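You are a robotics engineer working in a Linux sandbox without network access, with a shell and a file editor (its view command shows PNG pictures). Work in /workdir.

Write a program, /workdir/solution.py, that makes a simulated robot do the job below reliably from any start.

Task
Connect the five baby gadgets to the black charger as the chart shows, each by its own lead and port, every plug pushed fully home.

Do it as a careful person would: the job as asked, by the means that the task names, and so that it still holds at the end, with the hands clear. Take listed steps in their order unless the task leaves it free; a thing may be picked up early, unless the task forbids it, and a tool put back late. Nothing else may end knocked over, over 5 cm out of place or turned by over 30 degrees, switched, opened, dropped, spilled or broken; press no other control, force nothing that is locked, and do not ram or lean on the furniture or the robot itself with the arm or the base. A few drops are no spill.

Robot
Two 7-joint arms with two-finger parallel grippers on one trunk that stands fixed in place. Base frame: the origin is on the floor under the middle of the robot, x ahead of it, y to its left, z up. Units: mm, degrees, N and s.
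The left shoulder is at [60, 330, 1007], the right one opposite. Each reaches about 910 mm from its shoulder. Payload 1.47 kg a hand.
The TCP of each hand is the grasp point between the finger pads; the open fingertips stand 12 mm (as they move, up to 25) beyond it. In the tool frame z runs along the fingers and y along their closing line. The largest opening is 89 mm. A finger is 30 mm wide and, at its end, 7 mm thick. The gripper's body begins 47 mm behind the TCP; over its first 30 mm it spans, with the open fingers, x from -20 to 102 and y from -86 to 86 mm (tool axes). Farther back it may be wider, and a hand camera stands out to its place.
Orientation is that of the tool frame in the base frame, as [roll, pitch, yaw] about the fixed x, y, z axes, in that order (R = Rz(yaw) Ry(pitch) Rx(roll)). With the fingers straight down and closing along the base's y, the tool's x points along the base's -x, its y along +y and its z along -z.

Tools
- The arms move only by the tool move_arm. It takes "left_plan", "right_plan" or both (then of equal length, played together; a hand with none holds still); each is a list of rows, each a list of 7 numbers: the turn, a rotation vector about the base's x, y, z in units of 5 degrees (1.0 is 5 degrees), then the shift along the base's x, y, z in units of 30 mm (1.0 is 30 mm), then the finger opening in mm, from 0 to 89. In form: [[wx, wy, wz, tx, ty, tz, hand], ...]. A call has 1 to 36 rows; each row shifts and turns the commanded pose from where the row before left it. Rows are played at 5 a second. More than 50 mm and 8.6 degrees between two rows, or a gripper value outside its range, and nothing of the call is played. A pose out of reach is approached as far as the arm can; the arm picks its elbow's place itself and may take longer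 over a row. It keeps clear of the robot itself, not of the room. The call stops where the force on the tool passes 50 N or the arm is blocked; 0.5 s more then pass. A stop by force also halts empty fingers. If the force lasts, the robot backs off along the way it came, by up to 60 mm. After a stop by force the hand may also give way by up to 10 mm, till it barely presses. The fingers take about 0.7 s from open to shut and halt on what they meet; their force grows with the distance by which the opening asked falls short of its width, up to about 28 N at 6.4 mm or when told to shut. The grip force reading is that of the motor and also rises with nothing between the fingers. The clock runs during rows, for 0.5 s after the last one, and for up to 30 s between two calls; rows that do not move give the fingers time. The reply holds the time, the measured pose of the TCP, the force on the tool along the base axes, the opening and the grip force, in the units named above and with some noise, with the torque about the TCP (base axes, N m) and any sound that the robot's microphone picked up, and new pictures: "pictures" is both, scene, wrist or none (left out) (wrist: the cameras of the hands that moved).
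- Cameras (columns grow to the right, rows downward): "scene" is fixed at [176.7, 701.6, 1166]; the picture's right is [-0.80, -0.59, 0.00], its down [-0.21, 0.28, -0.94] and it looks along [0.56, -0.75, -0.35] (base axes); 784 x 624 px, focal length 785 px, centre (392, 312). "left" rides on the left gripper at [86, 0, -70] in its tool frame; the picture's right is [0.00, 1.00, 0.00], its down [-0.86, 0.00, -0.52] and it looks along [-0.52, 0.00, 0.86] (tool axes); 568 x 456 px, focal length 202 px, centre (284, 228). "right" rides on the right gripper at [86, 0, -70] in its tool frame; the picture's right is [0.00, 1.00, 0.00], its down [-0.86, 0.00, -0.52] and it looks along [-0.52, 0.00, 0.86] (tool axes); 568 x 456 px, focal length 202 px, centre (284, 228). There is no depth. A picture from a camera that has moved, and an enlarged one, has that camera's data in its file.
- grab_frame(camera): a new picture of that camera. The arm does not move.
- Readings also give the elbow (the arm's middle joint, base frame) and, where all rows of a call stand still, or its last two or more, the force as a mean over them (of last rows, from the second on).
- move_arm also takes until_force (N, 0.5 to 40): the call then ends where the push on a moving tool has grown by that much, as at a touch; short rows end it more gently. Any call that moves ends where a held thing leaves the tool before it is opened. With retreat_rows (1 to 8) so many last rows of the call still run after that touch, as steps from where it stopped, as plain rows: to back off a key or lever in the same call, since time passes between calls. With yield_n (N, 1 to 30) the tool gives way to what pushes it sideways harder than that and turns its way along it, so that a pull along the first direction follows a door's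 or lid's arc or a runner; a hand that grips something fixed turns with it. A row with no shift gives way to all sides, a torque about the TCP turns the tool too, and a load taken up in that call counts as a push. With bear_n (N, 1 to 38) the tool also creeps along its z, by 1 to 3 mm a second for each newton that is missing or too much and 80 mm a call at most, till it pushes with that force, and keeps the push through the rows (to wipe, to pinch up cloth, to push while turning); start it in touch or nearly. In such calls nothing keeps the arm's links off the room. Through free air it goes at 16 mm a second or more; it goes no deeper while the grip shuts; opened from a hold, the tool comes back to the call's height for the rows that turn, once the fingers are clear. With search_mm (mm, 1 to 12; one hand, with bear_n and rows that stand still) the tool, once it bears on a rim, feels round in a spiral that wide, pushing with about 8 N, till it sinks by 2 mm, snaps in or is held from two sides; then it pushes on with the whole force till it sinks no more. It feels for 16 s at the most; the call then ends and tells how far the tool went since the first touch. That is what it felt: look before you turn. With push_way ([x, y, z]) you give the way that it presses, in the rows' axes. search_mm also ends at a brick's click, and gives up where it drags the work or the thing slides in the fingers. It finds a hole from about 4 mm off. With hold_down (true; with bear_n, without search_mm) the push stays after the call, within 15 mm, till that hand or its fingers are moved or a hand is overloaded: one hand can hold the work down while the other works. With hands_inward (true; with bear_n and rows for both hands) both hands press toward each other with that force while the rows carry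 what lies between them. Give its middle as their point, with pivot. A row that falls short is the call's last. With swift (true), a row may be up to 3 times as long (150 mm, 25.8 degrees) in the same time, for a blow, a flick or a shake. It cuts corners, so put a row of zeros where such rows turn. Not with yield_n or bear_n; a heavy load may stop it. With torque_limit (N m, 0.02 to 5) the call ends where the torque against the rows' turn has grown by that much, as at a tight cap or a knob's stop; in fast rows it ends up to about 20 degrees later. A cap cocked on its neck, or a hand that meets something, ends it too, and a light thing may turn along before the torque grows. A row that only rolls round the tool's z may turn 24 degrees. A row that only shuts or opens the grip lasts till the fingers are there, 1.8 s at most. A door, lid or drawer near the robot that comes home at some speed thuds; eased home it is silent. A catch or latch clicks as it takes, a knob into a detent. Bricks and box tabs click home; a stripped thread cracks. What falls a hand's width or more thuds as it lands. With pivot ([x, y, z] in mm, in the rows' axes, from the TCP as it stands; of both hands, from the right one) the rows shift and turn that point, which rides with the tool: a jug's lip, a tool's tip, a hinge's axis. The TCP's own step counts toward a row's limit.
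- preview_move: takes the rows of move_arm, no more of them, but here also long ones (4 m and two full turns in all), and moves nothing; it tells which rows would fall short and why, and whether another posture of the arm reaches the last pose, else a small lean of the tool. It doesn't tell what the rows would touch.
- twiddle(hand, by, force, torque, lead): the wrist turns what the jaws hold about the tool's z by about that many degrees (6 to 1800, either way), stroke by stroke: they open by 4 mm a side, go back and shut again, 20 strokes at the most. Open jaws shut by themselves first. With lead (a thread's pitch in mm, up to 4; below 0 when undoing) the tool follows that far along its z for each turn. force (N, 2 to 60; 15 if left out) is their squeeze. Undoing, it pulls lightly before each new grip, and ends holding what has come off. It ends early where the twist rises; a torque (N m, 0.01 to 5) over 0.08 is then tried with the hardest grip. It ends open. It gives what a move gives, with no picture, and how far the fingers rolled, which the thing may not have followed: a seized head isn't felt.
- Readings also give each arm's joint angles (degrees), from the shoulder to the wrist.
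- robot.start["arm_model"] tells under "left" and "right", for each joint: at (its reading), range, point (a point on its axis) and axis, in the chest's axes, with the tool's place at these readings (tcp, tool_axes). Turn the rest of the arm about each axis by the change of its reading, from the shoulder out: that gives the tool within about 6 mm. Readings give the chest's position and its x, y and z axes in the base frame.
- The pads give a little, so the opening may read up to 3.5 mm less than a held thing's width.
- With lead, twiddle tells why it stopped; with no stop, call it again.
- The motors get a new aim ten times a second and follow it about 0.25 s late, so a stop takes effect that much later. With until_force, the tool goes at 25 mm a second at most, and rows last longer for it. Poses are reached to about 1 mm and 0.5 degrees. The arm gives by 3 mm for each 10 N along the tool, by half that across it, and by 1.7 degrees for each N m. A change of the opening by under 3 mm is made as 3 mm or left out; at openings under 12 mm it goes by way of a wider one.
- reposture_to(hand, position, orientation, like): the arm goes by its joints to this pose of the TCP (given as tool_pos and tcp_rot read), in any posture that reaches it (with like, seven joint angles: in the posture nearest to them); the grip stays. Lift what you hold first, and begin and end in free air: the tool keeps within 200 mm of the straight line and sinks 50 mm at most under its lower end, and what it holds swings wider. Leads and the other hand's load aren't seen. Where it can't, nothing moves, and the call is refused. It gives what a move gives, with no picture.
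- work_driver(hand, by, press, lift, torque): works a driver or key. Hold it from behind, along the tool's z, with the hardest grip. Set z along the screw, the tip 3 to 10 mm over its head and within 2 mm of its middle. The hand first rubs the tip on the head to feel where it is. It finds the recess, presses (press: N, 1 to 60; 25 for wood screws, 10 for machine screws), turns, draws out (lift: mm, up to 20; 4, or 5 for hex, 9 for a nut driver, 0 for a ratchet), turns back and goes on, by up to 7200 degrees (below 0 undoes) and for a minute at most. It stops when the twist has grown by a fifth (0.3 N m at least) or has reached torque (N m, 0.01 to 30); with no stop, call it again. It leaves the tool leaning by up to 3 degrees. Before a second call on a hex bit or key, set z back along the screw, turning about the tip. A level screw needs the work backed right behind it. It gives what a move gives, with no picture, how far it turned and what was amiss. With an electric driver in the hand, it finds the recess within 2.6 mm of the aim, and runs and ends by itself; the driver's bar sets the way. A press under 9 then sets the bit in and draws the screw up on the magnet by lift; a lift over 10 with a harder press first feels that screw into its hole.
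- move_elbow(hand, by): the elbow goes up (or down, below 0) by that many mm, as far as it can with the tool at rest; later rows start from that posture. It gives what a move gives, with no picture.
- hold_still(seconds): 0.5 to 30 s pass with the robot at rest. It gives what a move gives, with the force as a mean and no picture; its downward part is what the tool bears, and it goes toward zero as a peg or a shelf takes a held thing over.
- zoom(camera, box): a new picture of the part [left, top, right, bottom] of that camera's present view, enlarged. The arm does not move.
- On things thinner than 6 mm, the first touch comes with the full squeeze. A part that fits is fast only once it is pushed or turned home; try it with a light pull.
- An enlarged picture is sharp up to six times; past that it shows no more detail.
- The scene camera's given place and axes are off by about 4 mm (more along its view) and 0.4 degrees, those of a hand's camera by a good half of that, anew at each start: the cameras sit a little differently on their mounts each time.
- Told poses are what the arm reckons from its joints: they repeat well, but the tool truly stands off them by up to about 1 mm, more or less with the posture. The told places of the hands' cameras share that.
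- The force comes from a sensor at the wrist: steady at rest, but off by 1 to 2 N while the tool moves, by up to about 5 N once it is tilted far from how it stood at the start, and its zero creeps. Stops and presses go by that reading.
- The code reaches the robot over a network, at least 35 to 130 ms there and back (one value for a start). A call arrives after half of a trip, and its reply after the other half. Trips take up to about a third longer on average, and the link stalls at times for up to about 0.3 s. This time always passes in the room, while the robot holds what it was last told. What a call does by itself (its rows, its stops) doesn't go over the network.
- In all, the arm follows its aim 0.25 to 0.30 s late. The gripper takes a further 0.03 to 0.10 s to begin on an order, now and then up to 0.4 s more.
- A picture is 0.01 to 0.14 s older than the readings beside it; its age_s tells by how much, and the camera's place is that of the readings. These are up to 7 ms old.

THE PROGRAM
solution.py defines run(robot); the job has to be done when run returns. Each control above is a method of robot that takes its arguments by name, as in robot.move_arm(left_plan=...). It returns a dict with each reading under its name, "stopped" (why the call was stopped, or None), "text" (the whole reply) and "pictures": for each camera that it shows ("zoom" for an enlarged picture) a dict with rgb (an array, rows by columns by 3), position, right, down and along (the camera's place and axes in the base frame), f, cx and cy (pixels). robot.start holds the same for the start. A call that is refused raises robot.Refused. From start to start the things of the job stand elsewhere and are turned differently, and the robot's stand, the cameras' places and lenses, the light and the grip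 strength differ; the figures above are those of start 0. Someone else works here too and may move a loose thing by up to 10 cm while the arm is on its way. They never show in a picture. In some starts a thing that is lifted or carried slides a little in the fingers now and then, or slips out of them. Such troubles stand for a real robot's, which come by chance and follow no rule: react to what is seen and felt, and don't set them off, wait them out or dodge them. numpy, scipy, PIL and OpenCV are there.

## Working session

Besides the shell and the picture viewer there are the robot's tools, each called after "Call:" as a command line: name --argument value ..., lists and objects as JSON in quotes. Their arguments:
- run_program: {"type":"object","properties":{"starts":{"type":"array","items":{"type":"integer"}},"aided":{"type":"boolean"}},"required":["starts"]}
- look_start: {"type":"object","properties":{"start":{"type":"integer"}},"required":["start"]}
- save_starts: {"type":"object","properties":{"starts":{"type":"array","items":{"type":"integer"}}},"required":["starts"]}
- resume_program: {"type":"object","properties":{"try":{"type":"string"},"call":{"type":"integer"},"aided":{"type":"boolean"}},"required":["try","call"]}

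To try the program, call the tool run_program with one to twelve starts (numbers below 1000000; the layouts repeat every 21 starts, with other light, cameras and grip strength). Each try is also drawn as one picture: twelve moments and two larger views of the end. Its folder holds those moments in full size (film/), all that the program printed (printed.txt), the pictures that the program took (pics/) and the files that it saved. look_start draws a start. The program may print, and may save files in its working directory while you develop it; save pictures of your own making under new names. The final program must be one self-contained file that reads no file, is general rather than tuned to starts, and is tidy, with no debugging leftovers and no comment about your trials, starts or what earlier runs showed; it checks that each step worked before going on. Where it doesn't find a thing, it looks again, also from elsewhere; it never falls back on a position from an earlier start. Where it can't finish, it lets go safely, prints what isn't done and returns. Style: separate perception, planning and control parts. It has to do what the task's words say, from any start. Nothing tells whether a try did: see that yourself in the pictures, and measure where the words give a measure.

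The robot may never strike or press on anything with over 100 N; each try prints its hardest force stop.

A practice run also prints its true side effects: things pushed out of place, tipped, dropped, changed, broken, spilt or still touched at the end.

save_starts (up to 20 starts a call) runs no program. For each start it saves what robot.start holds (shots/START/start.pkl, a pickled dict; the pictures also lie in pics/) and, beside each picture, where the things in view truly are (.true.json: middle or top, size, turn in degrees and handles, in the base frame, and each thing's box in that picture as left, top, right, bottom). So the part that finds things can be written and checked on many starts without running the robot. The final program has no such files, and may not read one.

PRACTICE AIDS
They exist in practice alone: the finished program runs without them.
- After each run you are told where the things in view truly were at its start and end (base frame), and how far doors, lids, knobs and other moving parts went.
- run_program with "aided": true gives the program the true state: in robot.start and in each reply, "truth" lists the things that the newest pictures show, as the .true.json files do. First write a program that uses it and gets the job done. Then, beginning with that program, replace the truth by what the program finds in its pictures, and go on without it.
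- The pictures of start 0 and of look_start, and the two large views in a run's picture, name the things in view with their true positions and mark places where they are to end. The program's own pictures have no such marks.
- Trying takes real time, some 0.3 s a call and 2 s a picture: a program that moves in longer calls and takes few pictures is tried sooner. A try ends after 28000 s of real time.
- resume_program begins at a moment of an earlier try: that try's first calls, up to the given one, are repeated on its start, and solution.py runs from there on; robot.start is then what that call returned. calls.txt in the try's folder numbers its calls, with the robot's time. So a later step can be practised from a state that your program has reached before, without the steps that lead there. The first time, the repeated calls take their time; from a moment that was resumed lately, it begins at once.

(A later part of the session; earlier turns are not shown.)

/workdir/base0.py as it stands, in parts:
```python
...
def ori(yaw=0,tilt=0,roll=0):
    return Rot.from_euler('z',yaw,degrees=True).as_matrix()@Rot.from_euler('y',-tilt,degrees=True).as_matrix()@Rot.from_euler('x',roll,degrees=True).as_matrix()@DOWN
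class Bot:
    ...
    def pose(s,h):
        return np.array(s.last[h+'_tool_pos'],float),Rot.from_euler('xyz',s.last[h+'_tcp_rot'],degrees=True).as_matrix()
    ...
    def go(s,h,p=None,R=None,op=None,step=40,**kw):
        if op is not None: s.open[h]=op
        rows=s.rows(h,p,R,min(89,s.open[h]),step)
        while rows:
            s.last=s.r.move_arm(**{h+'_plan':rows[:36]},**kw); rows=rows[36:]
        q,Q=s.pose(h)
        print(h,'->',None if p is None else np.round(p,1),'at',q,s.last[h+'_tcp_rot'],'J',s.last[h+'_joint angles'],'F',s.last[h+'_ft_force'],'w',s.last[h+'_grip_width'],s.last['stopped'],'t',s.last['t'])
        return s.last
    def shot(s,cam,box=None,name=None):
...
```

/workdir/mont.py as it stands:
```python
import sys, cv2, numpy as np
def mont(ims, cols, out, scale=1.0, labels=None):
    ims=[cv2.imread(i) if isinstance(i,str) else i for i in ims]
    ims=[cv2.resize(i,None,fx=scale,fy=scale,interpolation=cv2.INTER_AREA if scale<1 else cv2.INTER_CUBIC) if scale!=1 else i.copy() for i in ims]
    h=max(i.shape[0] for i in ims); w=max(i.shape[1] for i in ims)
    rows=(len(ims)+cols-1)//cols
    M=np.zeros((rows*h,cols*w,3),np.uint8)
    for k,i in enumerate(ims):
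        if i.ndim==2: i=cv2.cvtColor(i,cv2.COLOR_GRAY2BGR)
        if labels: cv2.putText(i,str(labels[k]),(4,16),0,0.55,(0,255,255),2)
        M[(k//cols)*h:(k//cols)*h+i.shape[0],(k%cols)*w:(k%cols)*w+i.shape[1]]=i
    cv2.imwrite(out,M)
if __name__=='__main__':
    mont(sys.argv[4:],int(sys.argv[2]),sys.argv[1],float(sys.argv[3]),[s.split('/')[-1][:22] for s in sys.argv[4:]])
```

```bash
cd /workdir; P=runs/003_start0/pics; python3 mont.py v/a.png 3 1 $P/002_left.png $P/005_left.png $P/006_zoom.png $P/007_zoom.png $P/010_left.png $P/013_left.png $P/014_zoom.png $P/017_left.png $P/018_zoom.png;  python3 mont.py v/b.png 3 1 $P/020_left.png $P/021_zoom.png $P/024_right.png $P/025_zoom.png $P/028_right.png $P/029_zoom.png $P/031_right.png $P/032_zoom.png; python3 mont.py v/c.png 2 1 $P/008_scene.png $P/011_scene.png $P/022_scene.png $P/033_scene.png
```

```text
(no output)
```

View /workdir/v/a.png

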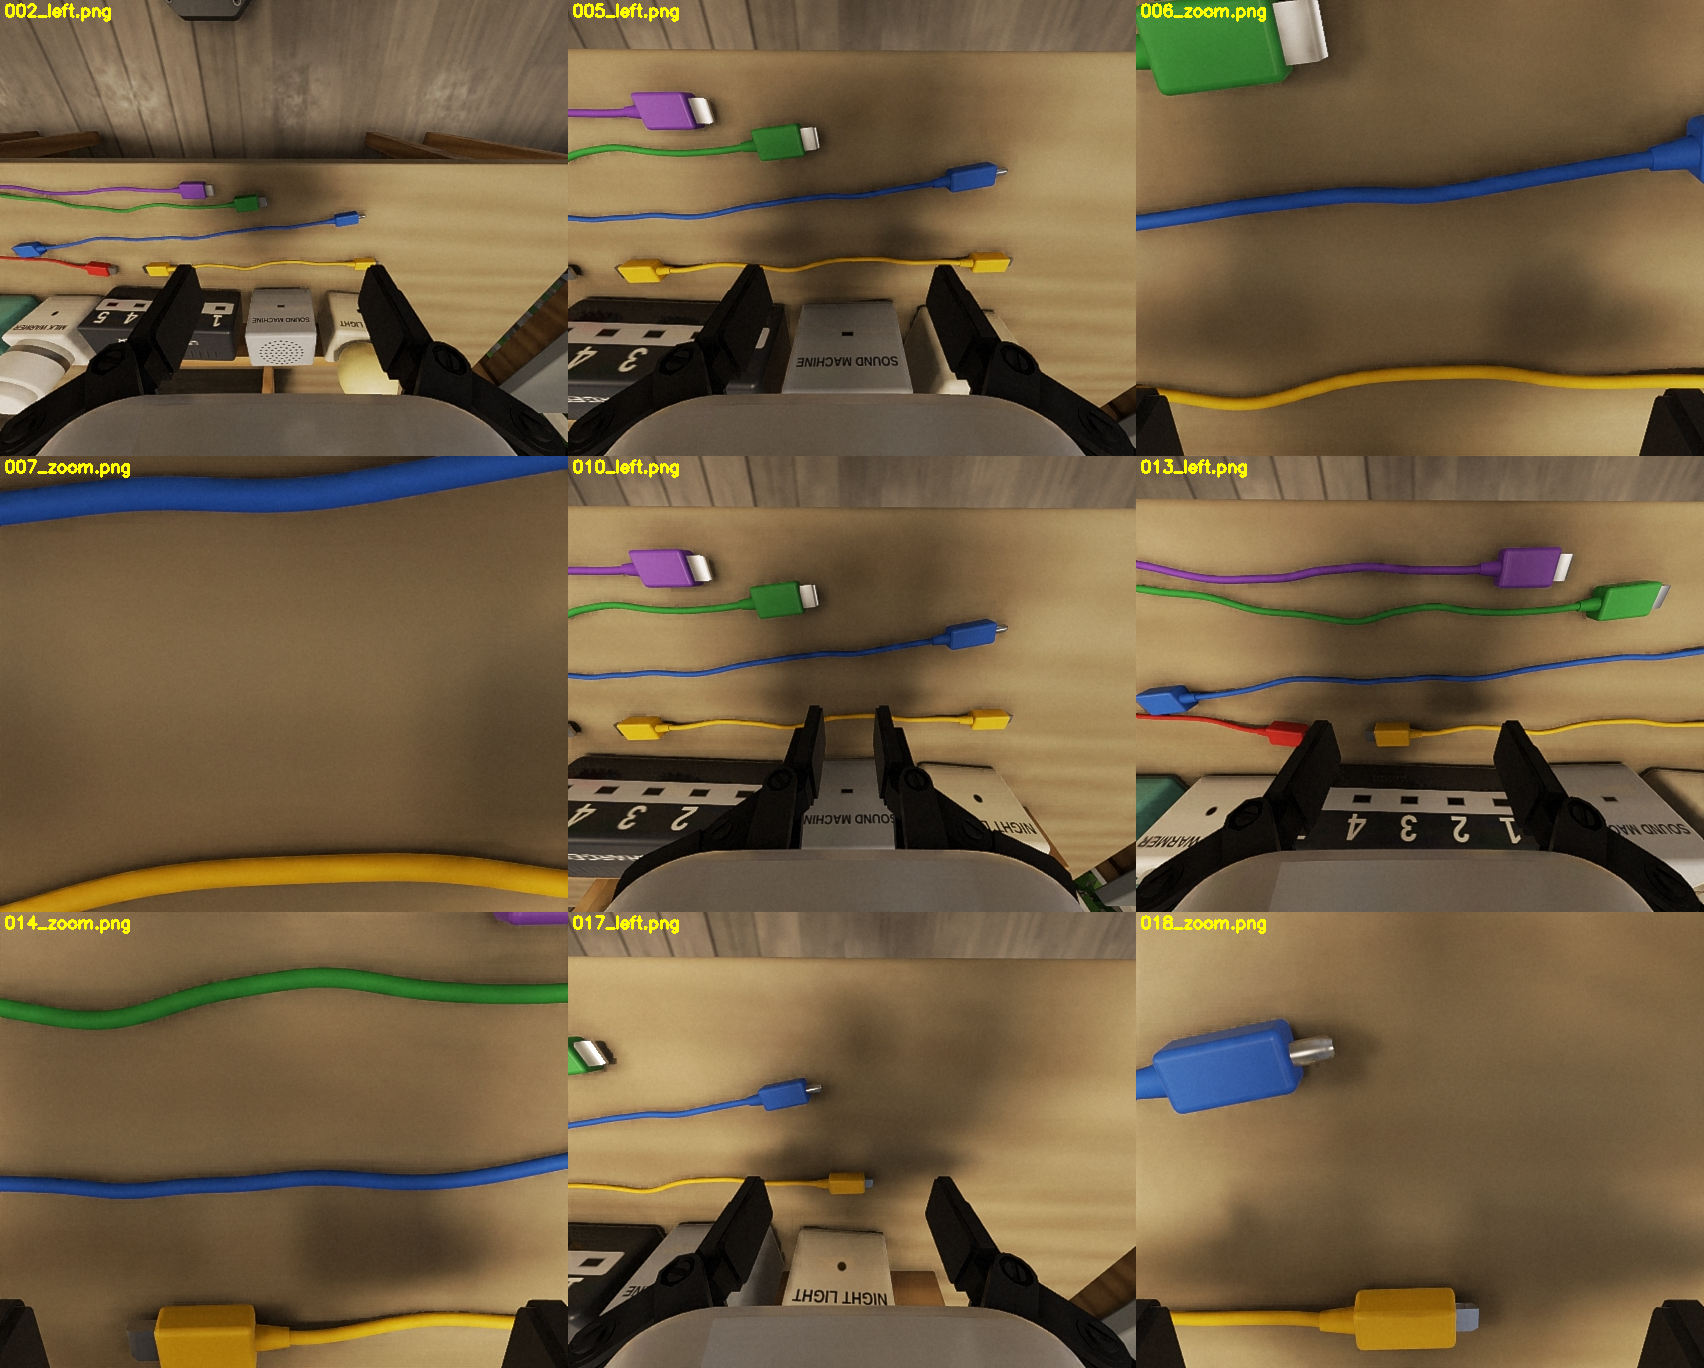

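View /workdir/v/b.png

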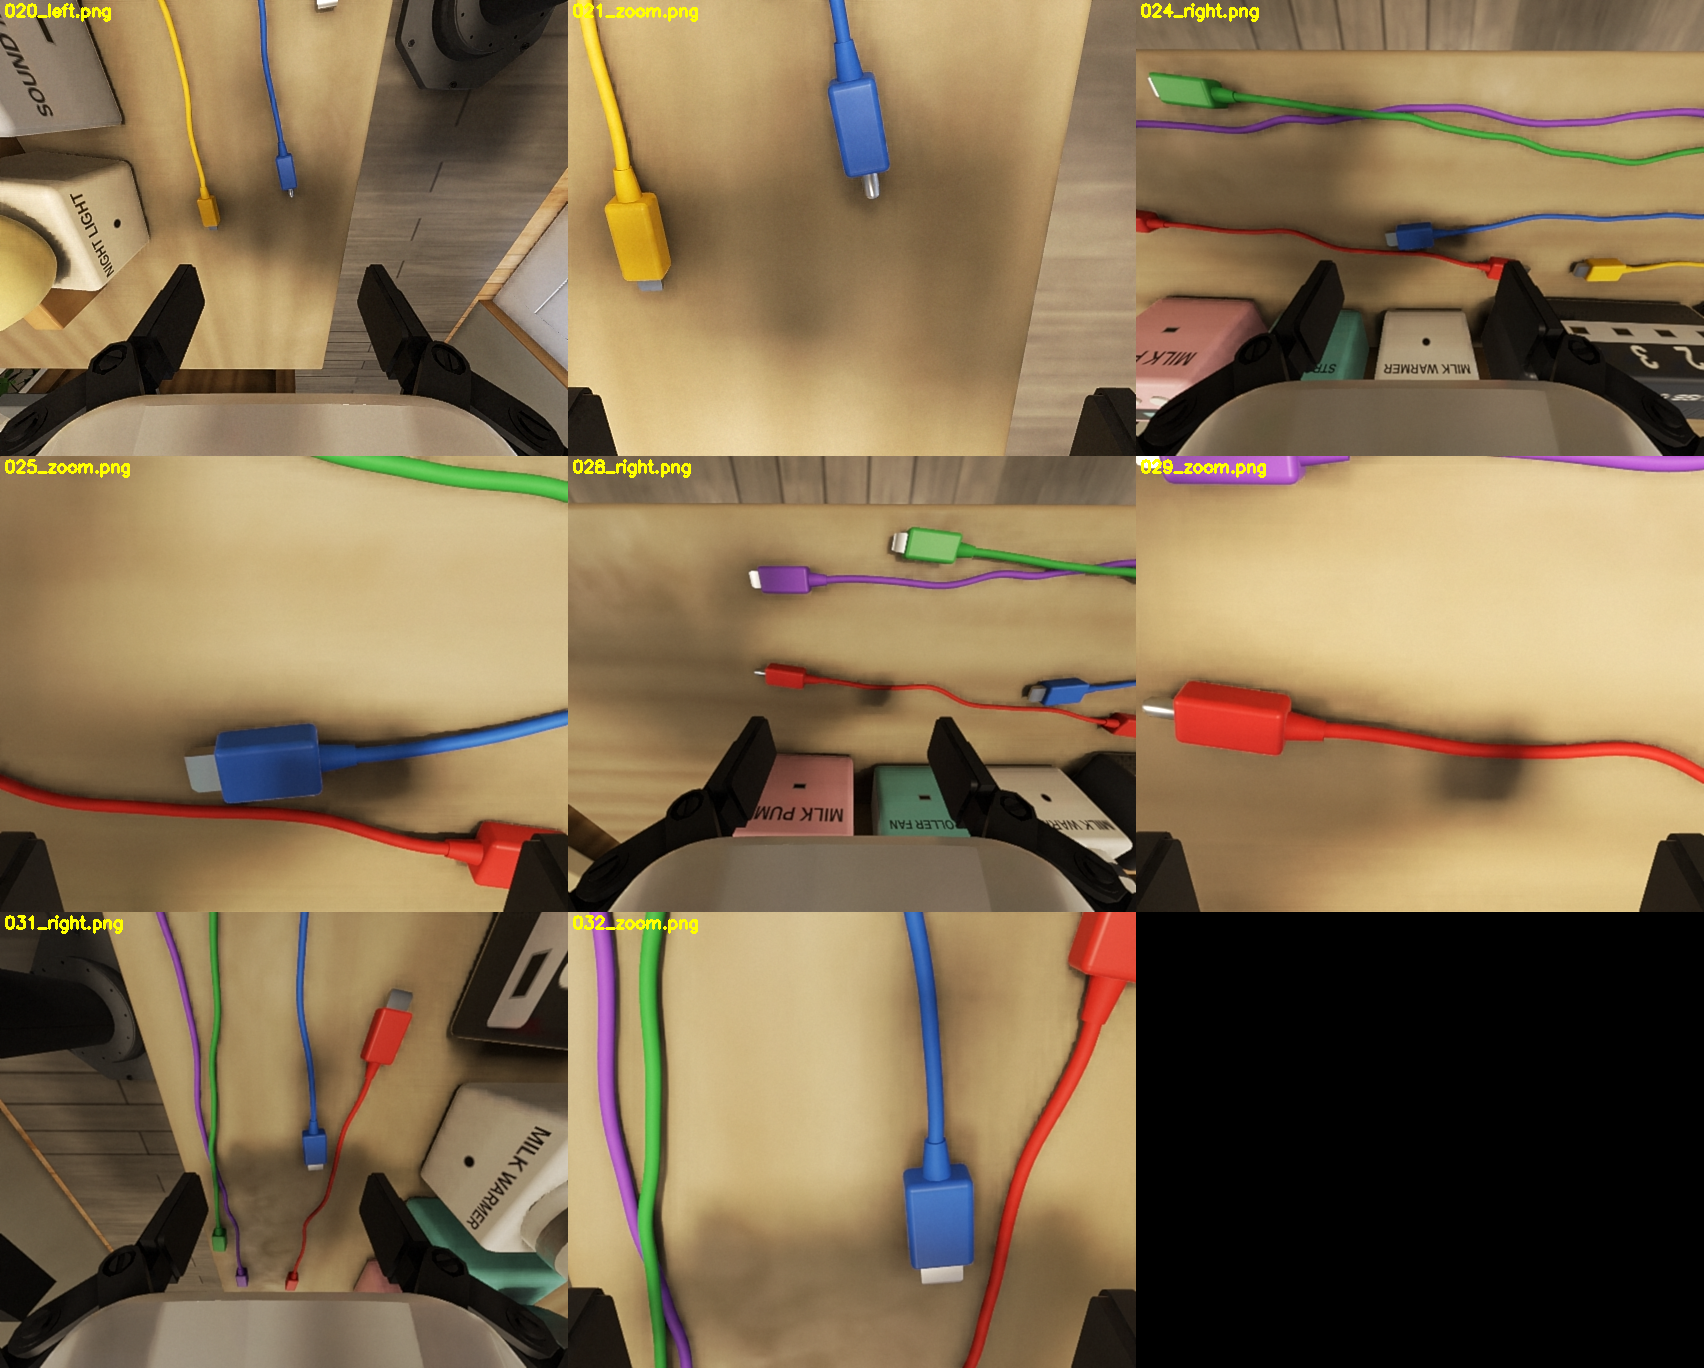

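View /workdir/v/c.png

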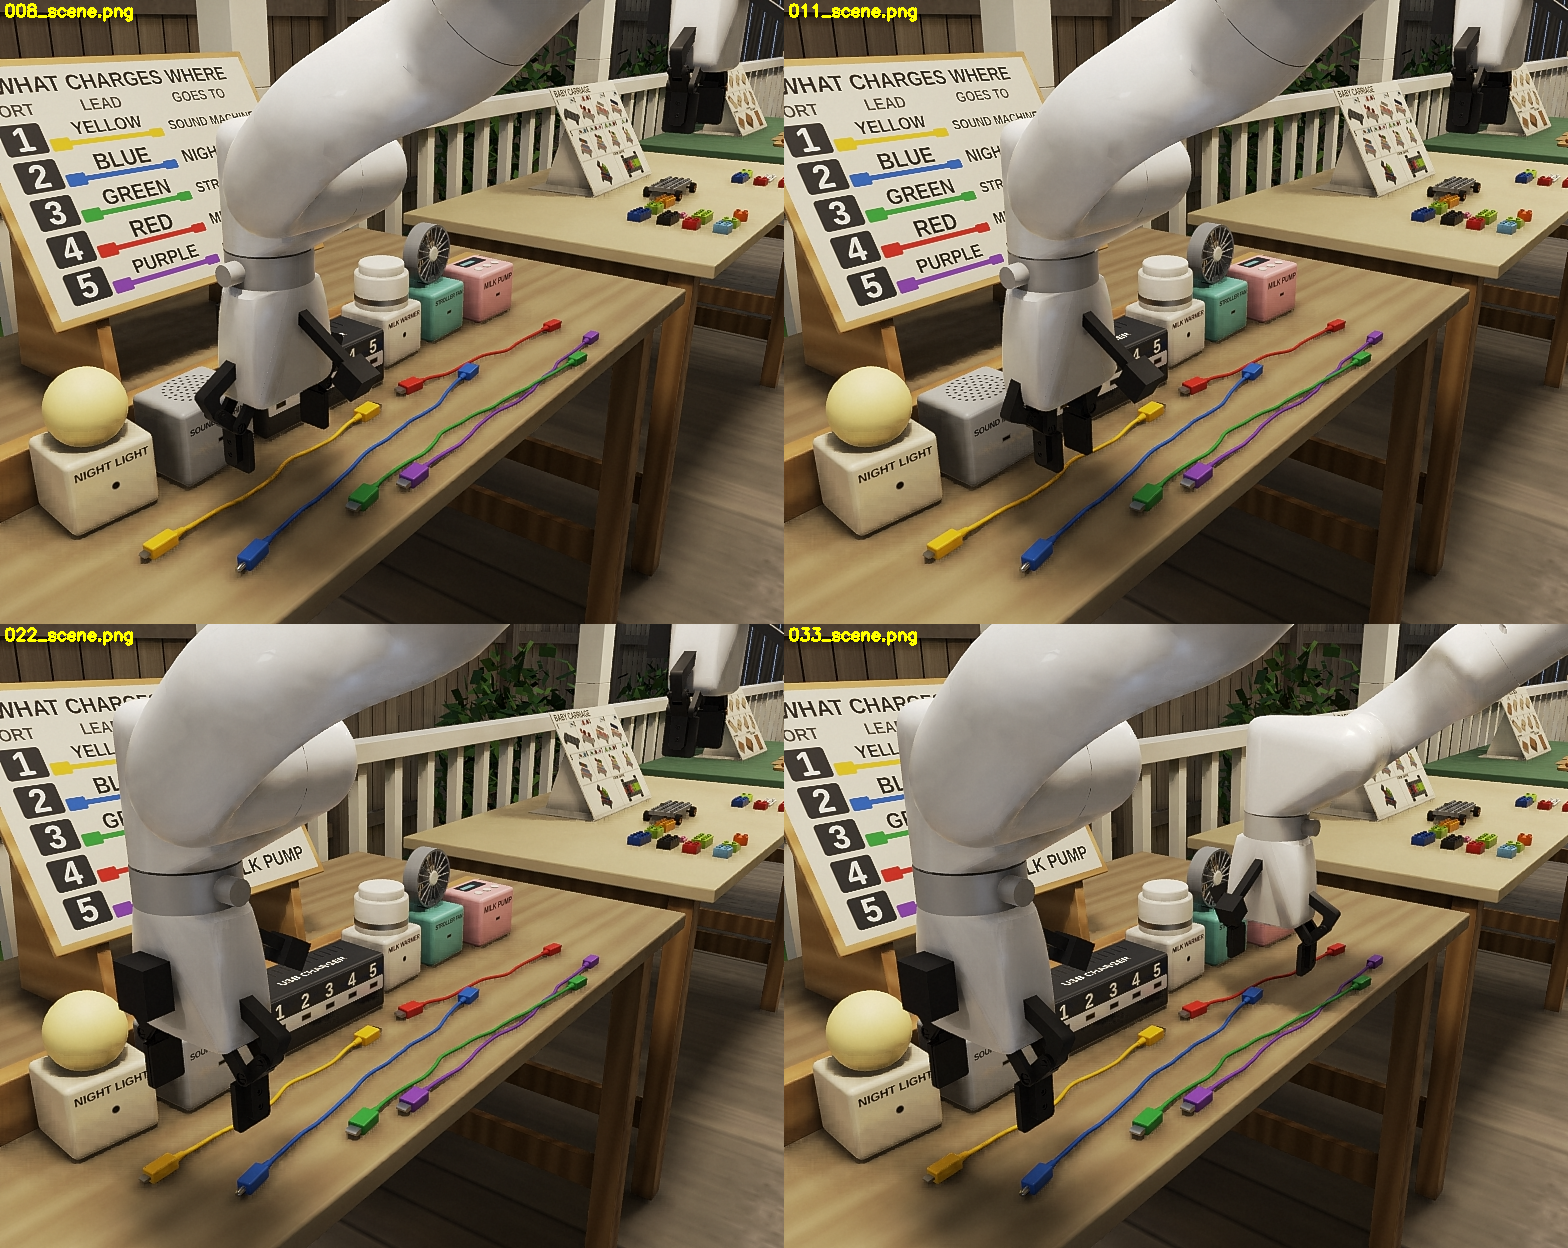

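```bash
cd /workdir; python3 -c "
import json,glob
seen={}
for f in glob.glob('shots/*/pics/*.true.json'):
    for x in json.load(open(f))['things']:
        if 'lead' not in x['name']: seen[x['name']]=x
for k,v in seen.items(): print(v)
"
cat base0.py > solution.py; cat >> solution.py <<'E'
def proj(p,X):
    d=np.array(X,float)-p['position']; z=d@p['along']
    return np.array([p['cx']+p['f']*(d@p['right'])/z,p['cy']+p['f']*(d@p['down'])/z])
def zoomat(b,cam,X,k,name=None):
    if cam=='scene': p=b.r.start['pictures']['scene']; W,H=784,624
    else:
        q,Q=b.pose(cam); W,H=568,456
        p=dict(position=q+Q@[86,0,-70],right=Q@[0,1,0],down=Q@[-.855,0,-.518],along=Q@[-.518,0,.855],f=202.2,cx=284,cy=228)
    u=proj(p,X); w=W/k/2; h=H/k/2
    u=np.clip(u,[w,h],[W-w,H-h])
    return b.shot(cam,[u[0]-w,u[1]-h,u[0]+w,u[1]+h],name)
def run(robot):
    b=Bot(robot)
    b.go('right',[400,-300,1050],ori(0),op=89)
    b.go('left',[600,130,900],ori(36.5),op=89)
    zoomat(b,'scene',[600,130,1000],2.2,'side89')
    b.go('left',[600,130,900],ori(36.5),op=14)
    zoomat(b,'scene',[600,130,1000],2.2,'side14')
    b.go('left',[600,130,900],ori(126.5),op=14)
    zoomat(b,'scene',[600,130,1000],2.2,'front14')
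    zoomat(b,'scene',[600,130,920],6,'front14z')
    b.go('left',[600,130,900],ori(126.5),op=30)
    zoomat(b,'scene',[600,130,920],6,'front30z')
    b.go('left',[600,130,900],ori(126.5),op=89)
    zoomat(b,'scene',[600,130,1000],2.2,'front89')
    for y in (365,249,130,20,-84,-190,-300):
        h='left' if y>0 else 'right'
        if y==-84: b.go('left',[450,300,950],ori(0))
        b.go(h,[640,y,830],ori(0,30),op=89)
        b.shot(h,name='g%d'%y)
        zoomat(b,h,[722,y,780],6,'gz%d'%y)
    b.go('right',[400,-300,1050],ori(0),op=89)
    b.go('left',[600,130,900],ori(0),op=89)
    b.go('left',[679,5,850],ori(90),op=30)
    b.shot('left')
    zoomat(b,'left',[679,50,746],6,'tip')
    b.go('left',[640,-60,860],ori(90,20),op=89)
    zoomat(b,'left',[679,50,746],6,'tip')
E
```

```text
{'name': 'large yellow plug', 'centre': [605.0, 26.0, 749.0], 'size': [18.0, 12.0, 47.0], 'yaw': -168.0, 'tilt': 94, 'foot_top_z': [740.0, 759.0], 'box': [200, 240, 220, 250]}
{'name': 'small yellow plug', 'centre': [556.0, 315.0, 746.0], 'size': [14.0, 12.0, 44.0], 'yaw': 5.0, 'tilt': 90, 'foot_top_z': [740.0, 752.0], 'box': [329, 221, 350, 230]}
{'name': 'large blue plug', 'centre': [600.0, -196.0, 746.0], 'size': [18.0, 12.0, 47.0], 'yaw': 179.0, 'tilt': 90, 'foot_top_z': [740.0, 752.0], 'box': [102, 238, 124, 247]}
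{'name': 'small blue plug', 'centre': [611.0, 229.0, 746.0], 'size': [14.0, 12.0, 48.0], 'yaw': -1.0, 'tilt': 90, 'foot_top_z': [740.0, 752.0], 'box': [289, 242, 309, 250]}
{'name': 'large green plug', 'centre': [619.0, 134.0, 747.0], 'size': [18.0, 12.0, 47.0], 'yaw': -19.0, 'tilt': 86, 'foot_top_z': [739.0, 755.0], 'box': [248, 244, 269, 254]}
{'name': 'small green plug', 'centre': [557.0, -283.0, 746.0], 'size': [14.0, 12.0, 44.0], 'yaw': 176.0, 'tilt': 90, 'foot_top_z': [740.0, 752.0], 'box': [54, 222, 77, 230]}
{'name': 'large red plug', 'centre': [637.0, -78.0, 746.0], 'size': [18.0, 12.0, 47.0], 'yaw': -7.0, 'tilt': 90, 'foot_top_z': [740.0, 752.0], 'box': [159, 250, 181, 260]}
{'name': 'small red plug', 'centre': [602.0, -372.0, 746.0], 'size': [14.0, 12.0, 48.0], 'yaw': 173.0, 'tilt': 90, 'foot_top_z': [740.0, 752.0], 'box': [27, 239, 49, 247]}
{'name': 'large purple plug', 'centre': [516.0, 89.0, 746.0], 'size': [18.0, 12.0, 47.0], 'yaw': 0.0, 'tilt': 90, 'foot_top_z': [740.0, 752.0], 'box': [222, 204, 245, 214]}
{'name': 'small purple plug', 'centre': [514.0, -355.0, 746.0], 'size': [14.0, 12.0, 44.0], 'yaw': 180.0, 'tilt': 90, 'foot_top_z': [740.0, 752.0], 'box': [8, 205, 32, 213]}
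{'name': 'milk warmer', 'centre': [750.0, -142.0, 806.0], 'size': [84.0, 76.0, 132.0], 'yaw': -87.0, 'tilt': 0, 'foot_top_z': [740.0, 871.0], 'box': [154, 281, 174, 306]}
{'name': 'stroller fan', 'centre': [689.0, -234.0, 820.0], 'size': [84.0, 76.0, 160.0], 'yaw': -89.0, 'tilt': 0, 'foot_top_z': [740.0, 899.0], 'box': [40, 260, 131, 336]}
{'name': 'sound machine', 'centre': [726.0, 202.0, 781.0], 'size': [92.0, 76.0, 82.0], 'yaw': -90.0, 'tilt': 0, 'foot_top_z': [740.0, 821.0], 'box': [267, 271, 308, 316]}
{'name': 'five-port charger', 'centre': [756.0, 80.0, 777.0], 'size': [200.0, 76.0, 74.0], 'yaw': -94.0, 'tilt': 0, 'foot_top_z': [740.0, 813.0], 'box': [202, 277, 286, 323]}
```

Call:
run_program --starts '[0]' --aided true

```text
start 0: the program ran to its end; ended at 43 s after 41 calls; force stops 0; side effects: none; picture: runs/004_start0/film.png
truly, at the start (base frame, mm): yellow lead middle [674.0, 219.0, 743.0]; large yellow plug middle [679.0, 71.0, 746.0], turned -178.0 degrees; small yellow plug middle [669.0, 365.0, 746.0], turned 2.0 degrees; blue lead middle [623.0, 118.0, 743.0]; large blue plug middle [644.0, -93.0, 746.0], turned -173.0 degrees; small blue plug middle [596.0, 329.0, 746.0], turned 11.0 degrees; green lead middle [573.0, -4.0, 744.0]; large green plug middle [575.0, 207.0, 746.0], turned 7.0 degrees; small green plug middle [550.0, -214.0, 746.0], turned 174.0 degrees; red lead middle [655.0, -162.0, 743.0]; large red plug middle [679.0, -17.0, 746.0], turned -9.0 degrees; small red plug middle [631.0, -308.0, 746.0], turned 171.0 degrees; purple lead middle [562.0, -75.0, 743.0]; large purple plug middle [559.0, 148.0, 746.0], turned 1.0 degrees; small purple plug middle [566.0, -296.0, 746.0], turned 180.0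 degrees; sound machine middle [759.0, 249.0, 781.0], turned -88.0 degrees
truly, at the end (base frame, mm): yellow lead middle [674.0, 219.0, 743.0]; large yellow plug middle [679.0, 71.0, 746.0], turned -178.0 degrees; small yellow plug middle [669.0, 365.0, 746.0], turned 2.0 degrees; blue lead middle [623.0, 118.0, 743.0]; large blue plug middle [644.0, -93.0, 746.0], turned -173.0 degrees; small blue plug middle [596.0, 329.0, 746.0], turned 11.0 degrees; green lead middle [573.0, -4.0, 744.0]; large green plug middle [575.0, 207.0, 746.0], turned 7.0 degrees; small green plug middle [550.0, -214.0, 746.0], turned 174.0 degrees; red lead middle [655.0, -162.0, 743.0]; large red plug middle [679.0, -17.0, 746.0], turned -9.0 degrees; small red plug middle [631.0, -308.0, 746.0], turned 171.0 degrees; purple lead middle [562.0, -75.0, 743.0]; large purple plug middle [559.0, 148.0, 746.0], turned 1.0 degrees; small purple plug middle [566.0, -296.0, 746.0], turned 180.0 degrees; milk warmer middle [776.0, -84.0, 806.0], turned -90.0 degrees
4(331.08588204962183), np.float64(298.94073951634357)] (456, 568, 3) 1209.2 287.0 36.7 0.8
left -> [450 300 950] at [450.2 299.4 950.7] [180.0, 0.0, 179.9] J [9.3, -13.9, -4.5, 134.3, -1.2, 59.6, -174.7] F [-0.1, 0.2, 0.1] w 88.8 None t 25.4
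right -> [640 -84 830] at [639.8 -83.6 830.6] [179.9, 29.5, 179.7] J [160.9, -40.3, -129.9, 108.1, -78.5, 37.9, -100.4] F [0.6, -0.5, -0.5] w 88.8 None t 28.2
shot 15 g-84 right None (456, 568, 3) 202.2 284.0 228.0 1.6
shot 16 gz-84 right [np.float64(236.54874868057047), np.float64(223.58663609401623), np.float64(331.2154153472371), np.float64(299.5866360940162)] (456, 568, 3) 1209.2 287.0 30.7 0.7
right -> [ 640 -190  830] at [ 640.  -190.2  829.7] [-179.9, 30.4, -179.6] J [146.1, -34.5, -130.4, 117.2, -80.6, 27.2, -106.1] F [-0.1, -0.5, -0.3] w 88.8 None t 29.9
shot 17 g-190 right None (456, 568, 3) 202.2 284.0 228.0 1.0
shot 18 gz-190 right [np.float64(236.43911417723618), np.float64(222.87338880308857), np.float64(331.10578084390283), np.float64(298.8733888030886)] (456, 568, 3) 1209.2 287.0 36.7 0.8
right -> [ 640 -300  830] at [ 640.  -300.   829.7] [179.8, 30.1, -179.9] J [131.7, -32.6, -130.8, 121.2, -77.3, 18.9, -119.4] F [0.2, 0.0, -0.5] w 88.8 None t 31.6
shot 19 g-300 right None (456, 568, 3) 202.2 284.0 228.0 1.0
shot 20 gz-300 right [np.float64(236.22545533537348), np.float64(223.37717117836598), np.float64(330.89212200204014), np.float64(299.377171178366)] (456, 568, 3) 1213.4 290.0 30.0 1.1
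right -> [ 400 -300 1050] at [ 399.5 -299.9 1050.7] [180.0, 0.4, 179.9] J [65.4, -42.0, -43.1, 127.5, -27.5, 86.0, -147.3] F [0.4, -0.2, 0.0] w 88.8 None t 34.4
left -> [600 130 900] at [599.8 131.2 901.4] [180.0, -0.1, -180.0] J [19.8, 23.5, 0.5, 96.9, -0.2, 59.7, -159.7] F [-0.2, 0.0, -0.1] w 88.8 None t 37.1
left -> [679   5 850] at [679.4   4.9 848.5] [179.7, 0.1, -90.0] J [32.4, 57.6, -10.2, 49.7, 9.0, 73.7, -65.7] F [0.0, 0.2, 0.1] w 30.1 None t 41.0
shot 21 None left None (456, 568, 3) 202.2 284.0 228.0 1.5
shot 22 tip left [np.float64(236.53794890268503), np.float64(211.16278247863514), np.float64(331.2046155693517), np.float64(287.1627824786351)] (456, 568, 3) 1209.2 287.0 102.4 0.8
left -> [640 -60 860] at [660.5 -24.6 853.3] [-179.8, 9.1, -90.1] J [36.1, 70.4, -12.7, 25.1, 4.1, 89.6, -59.0] F [-0.2, 0.2, 0.2] w 88.3 None t 42.4
shot 23 tip left [np.float64(221.18254855552615), np.float64(211.32999730348072), np.float64(315.8492152221928), np.float64(287.3299973034807)] (456, 568, 3) 1213.4 380.0 102.0 0.9
```

```bash
cd /workdir; cat > util.py <<'E'
import pickle,glob,cv2,numpy as np
from mont import mont
from scipy.spatial.transform import Rotation as Rot
def L(f): return pickle.load(open(f,'rb'))
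def bgr(p): return np.ascontiguousarray(p['rgb'][:,:,::-1])
def proj(p,X):
    d=np.array(X,float)-p['position']; z=d@p['along']
    return np.stack([p['cx']+p['f']*(d@p['right'])/z,p['cy']+p['f']*(d@p['down'])/z],-1)
def rays(p,uv):
    uv=np.asarray(uv,float)
    return p['along']+((uv[...,0:1]-p['cx'])*p['right']+(uv[...,1:2]-p['cy'])*p['down'])/p['f']
def hit(p,uv,P,n):
    d=rays(p,uv); t=((np.array(P,float)-p['position'])@n)/(d@n)
    return p['position']+d*t[...,None]
E
python3 -c "
from util import *
fs=sorted(glob.glob('runs/004_start0/*.pkl'))
ims=[]
for f in fs[:6]:
    p=L(f); im=bgr(p); r=p['reading']
    q=np.array(r['left_tool_pos']); Q=Rot.from_euler('xyz',r['left_tcp_rot'],degrees=True).as_matrix()
    a=Q[:,0] if 'side' in f else Q[:,1]
    st=10 if 'z.pkl' in f else 20
    ov=im.copy()
    for i in range(-100,121,st):
        cv2.line(ov,tuple(proj(p,q+a*i+Q[:,2]*20).astype(int)),tuple(proj(p,q+a*i+Q[:,2]*-240).astype(int)),(0,0,255) if i==0 else (0,255,0),1)
    for j in range(-240,21,st):
        cv2.line(ov,tuple(proj(p,q+a*-100+Q[:,2]*j).astype(int)),tuple(proj(p,q+a*120+Q[:,2]*j).astype(int)),(0,0,255) if j%100==0 else (0,255,0),1)
    im=(255*(im/255.)**0.7).astype(np.uint8)
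    ims.append(cv2.addWeighted(im,0.7,ov,0.3,0))
mont(ims[1:5],2,'v/a.png',1,[f[-12:] for f in fs[1:5]])
mont([bgr(L(f))[::-1,::-1] for f in fs if '_gz' in f or 'tip' in f],3,'v/b.png',1)
mont([bgr(L(f))[::-1,::-1] for f in fs if '_g' in f and '_gz' not in f],4,'v/c.png',0.8)
"; grep -v shot runs/004_start0/printed.txt
```

```text
right -> [ 400 -300 1050] at [ 399.7 -300.3 1049.9] [179.9, 0.1, 180.0] J [70.1, -44.8, -45.5, 127.0, -30.2, 87.9, -144.7] F [0.2, -0.2, -0.4] w 88.8 None t 1.5
left -> [600 130 900] at [600.  129.6 899.7] [179.9, -0.1, -143.4] J [34.0, 24.6, -16.2, 96.7, 7.7, 59.9, -128.0] F [0.1, -0.2, 0.1] w 88.8 None t 3.6
left -> [600 130 900] at [599.9 130.  900.2] [179.9, -0.1, -143.4] J [34.0, 24.5, -16.2, 96.7, 7.7, 59.9, -128.1] F [0.0, 0.1, 0.1] w 13.6 None t 5.2
left -> [600 130 900] at [599.3 129.9 899.7] [180.0, 0.1, -54.0] J [47.0, 27.0, -31.9, 96.6, 15.9, 61.1, -43.9] F [0.3, 0.0, -0.1] w 13.6 None t 8.5
left -> [600 130 900] at [600.8 130.2 900.5] [180.0, 0.1, -53.4] J [46.8, 27.2, -31.9, 96.1, 15.9, 61.4, -43.4] F [-0.1, 0.0, 0.1] w 29.6 None t 9.7
left -> [600 130 900] at [599.7 129.5 900.1] [180.0, 0.1, -53.4] J [47.0, 27.1, -31.9, 96.5, 15.9, 61.1, -43.3] F [-0.1, 0.2, -0.1] w 88.8 None t 11.3
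left -> [640 365 830] at [640.5 367.1 830. ] [-179.5, 29.9, -179.7] J [-17.4, 21.3, 11.7, 128.6, -11.8, 0.9, -175.6] F [0.3, 0.2, -0.1] w 88.8 None t 16.4
left -> [640 249 830] at [640.  247.9 830.4] [179.8, 30.0, 179.8] J [9.0, 21.4, -3.9, 126.1, -30.6, 3.1, -144.2] F [0.3, 0.2, -0.3] w 88.8 None t 18.2
left -> [640 130 830] at [639.  130.1 829.8] [179.7, 29.9, 179.9] J [26.9, 25.5, -9.3, 118.2, -35.0, 10.1, -127.4] F [-0.2, -0.2, -0.3] w 88.8 None t 20.0
left -> [640  20 830] at [640.5  20.4 829.8] [-179.7, 30.2, -179.8] J [37.3, 32.7, -9.1, 105.5, -32.9, 18.4, -119.9] F [0.2, 0.3, -0.4] w 88.8 None t 21.8
left -> [450 300 950] at [450.2 299.4 950.7] [180.0, 0.0, 179.9] J [9.3, -13.9, -4.5, 134.3, -1.2, 59.6, -174.7] F [-0.1, 0.2, 0.1] w 88.8 None t 25.4
right -> [640 -84 830] at [639.8 -83.6 830.6] [179.9, 29.5, 179.7] J [160.9, -40.3, -129.9, 108.1, -78.5, 37.9, -100.4] F [0.6, -0.5, -0.5] w 88.8 None t 28.2
right -> [ 640 -190  830] at [ 640.  -190.2  829.7] [-179.9, 30.4, -179.6] J [146.1, -34.5, -130.4, 117.2, -80.6, 27.2, -106.1] F [-0.1, -0.5, -0.3] w 88.8 None t 29.9
right -> [ 640 -300  830] at [ 640.  -300.   829.7] [179.8, 30.1, -179.9] J [131.7, -32.6, -130.8, 121.2, -77.3, 18.9, -119.4] F [0.2, 0.0, -0.5] w 88.8 None t 31.6
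right -> [ 400 -300 1050] at [ 399.5 -299.9 1050.7] [180.0, 0.4, 179.9] J [65.4, -42.0, -43.1, 127.5, -27.5, 86.0, -147.3] F [0.4, -0.2, 0.0] w 88.8 None t 34.4
left -> [600 130 900] at [599.8 131.2 901.4] [180.0, -0.1, -180.0] J [19.8, 23.5, 0.5, 96.9, -0.2, 59.7, -159.7] F [-0.2, 0.0, -0.1] w 88.8 None t 37.1
left -> [679   5 850] at [679.4   4.9 848.5] [179.7, 0.1, -90.0] J [32.4, 57.6, -10.2, 49.7, 9.0, 73.7, -65.7] F [0.0, 0.2, 0.1] w 30.1 None t 41.0
left -> [640 -60 860] at [660.5 -24.6 853.3] [-179.8, 9.1, -90.1] J [36.1, 70.4, -12.7, 25.1, 4.1, 89.6, -59.0] F [-0.2, 0.2, 0.2] w 88.3 None t 42.4Traceback (most recent call last):
  File "<string>", line 7, in <module>
    q=np.array(r['left_tool_pos']); Q=Rot.from_euler('xyz',r['left_tcp_rot'],degrees=True).as_matrix()
               ~^^^^^^^^^^^^^^^^^
KeyError: 'left_tool_pos'
```

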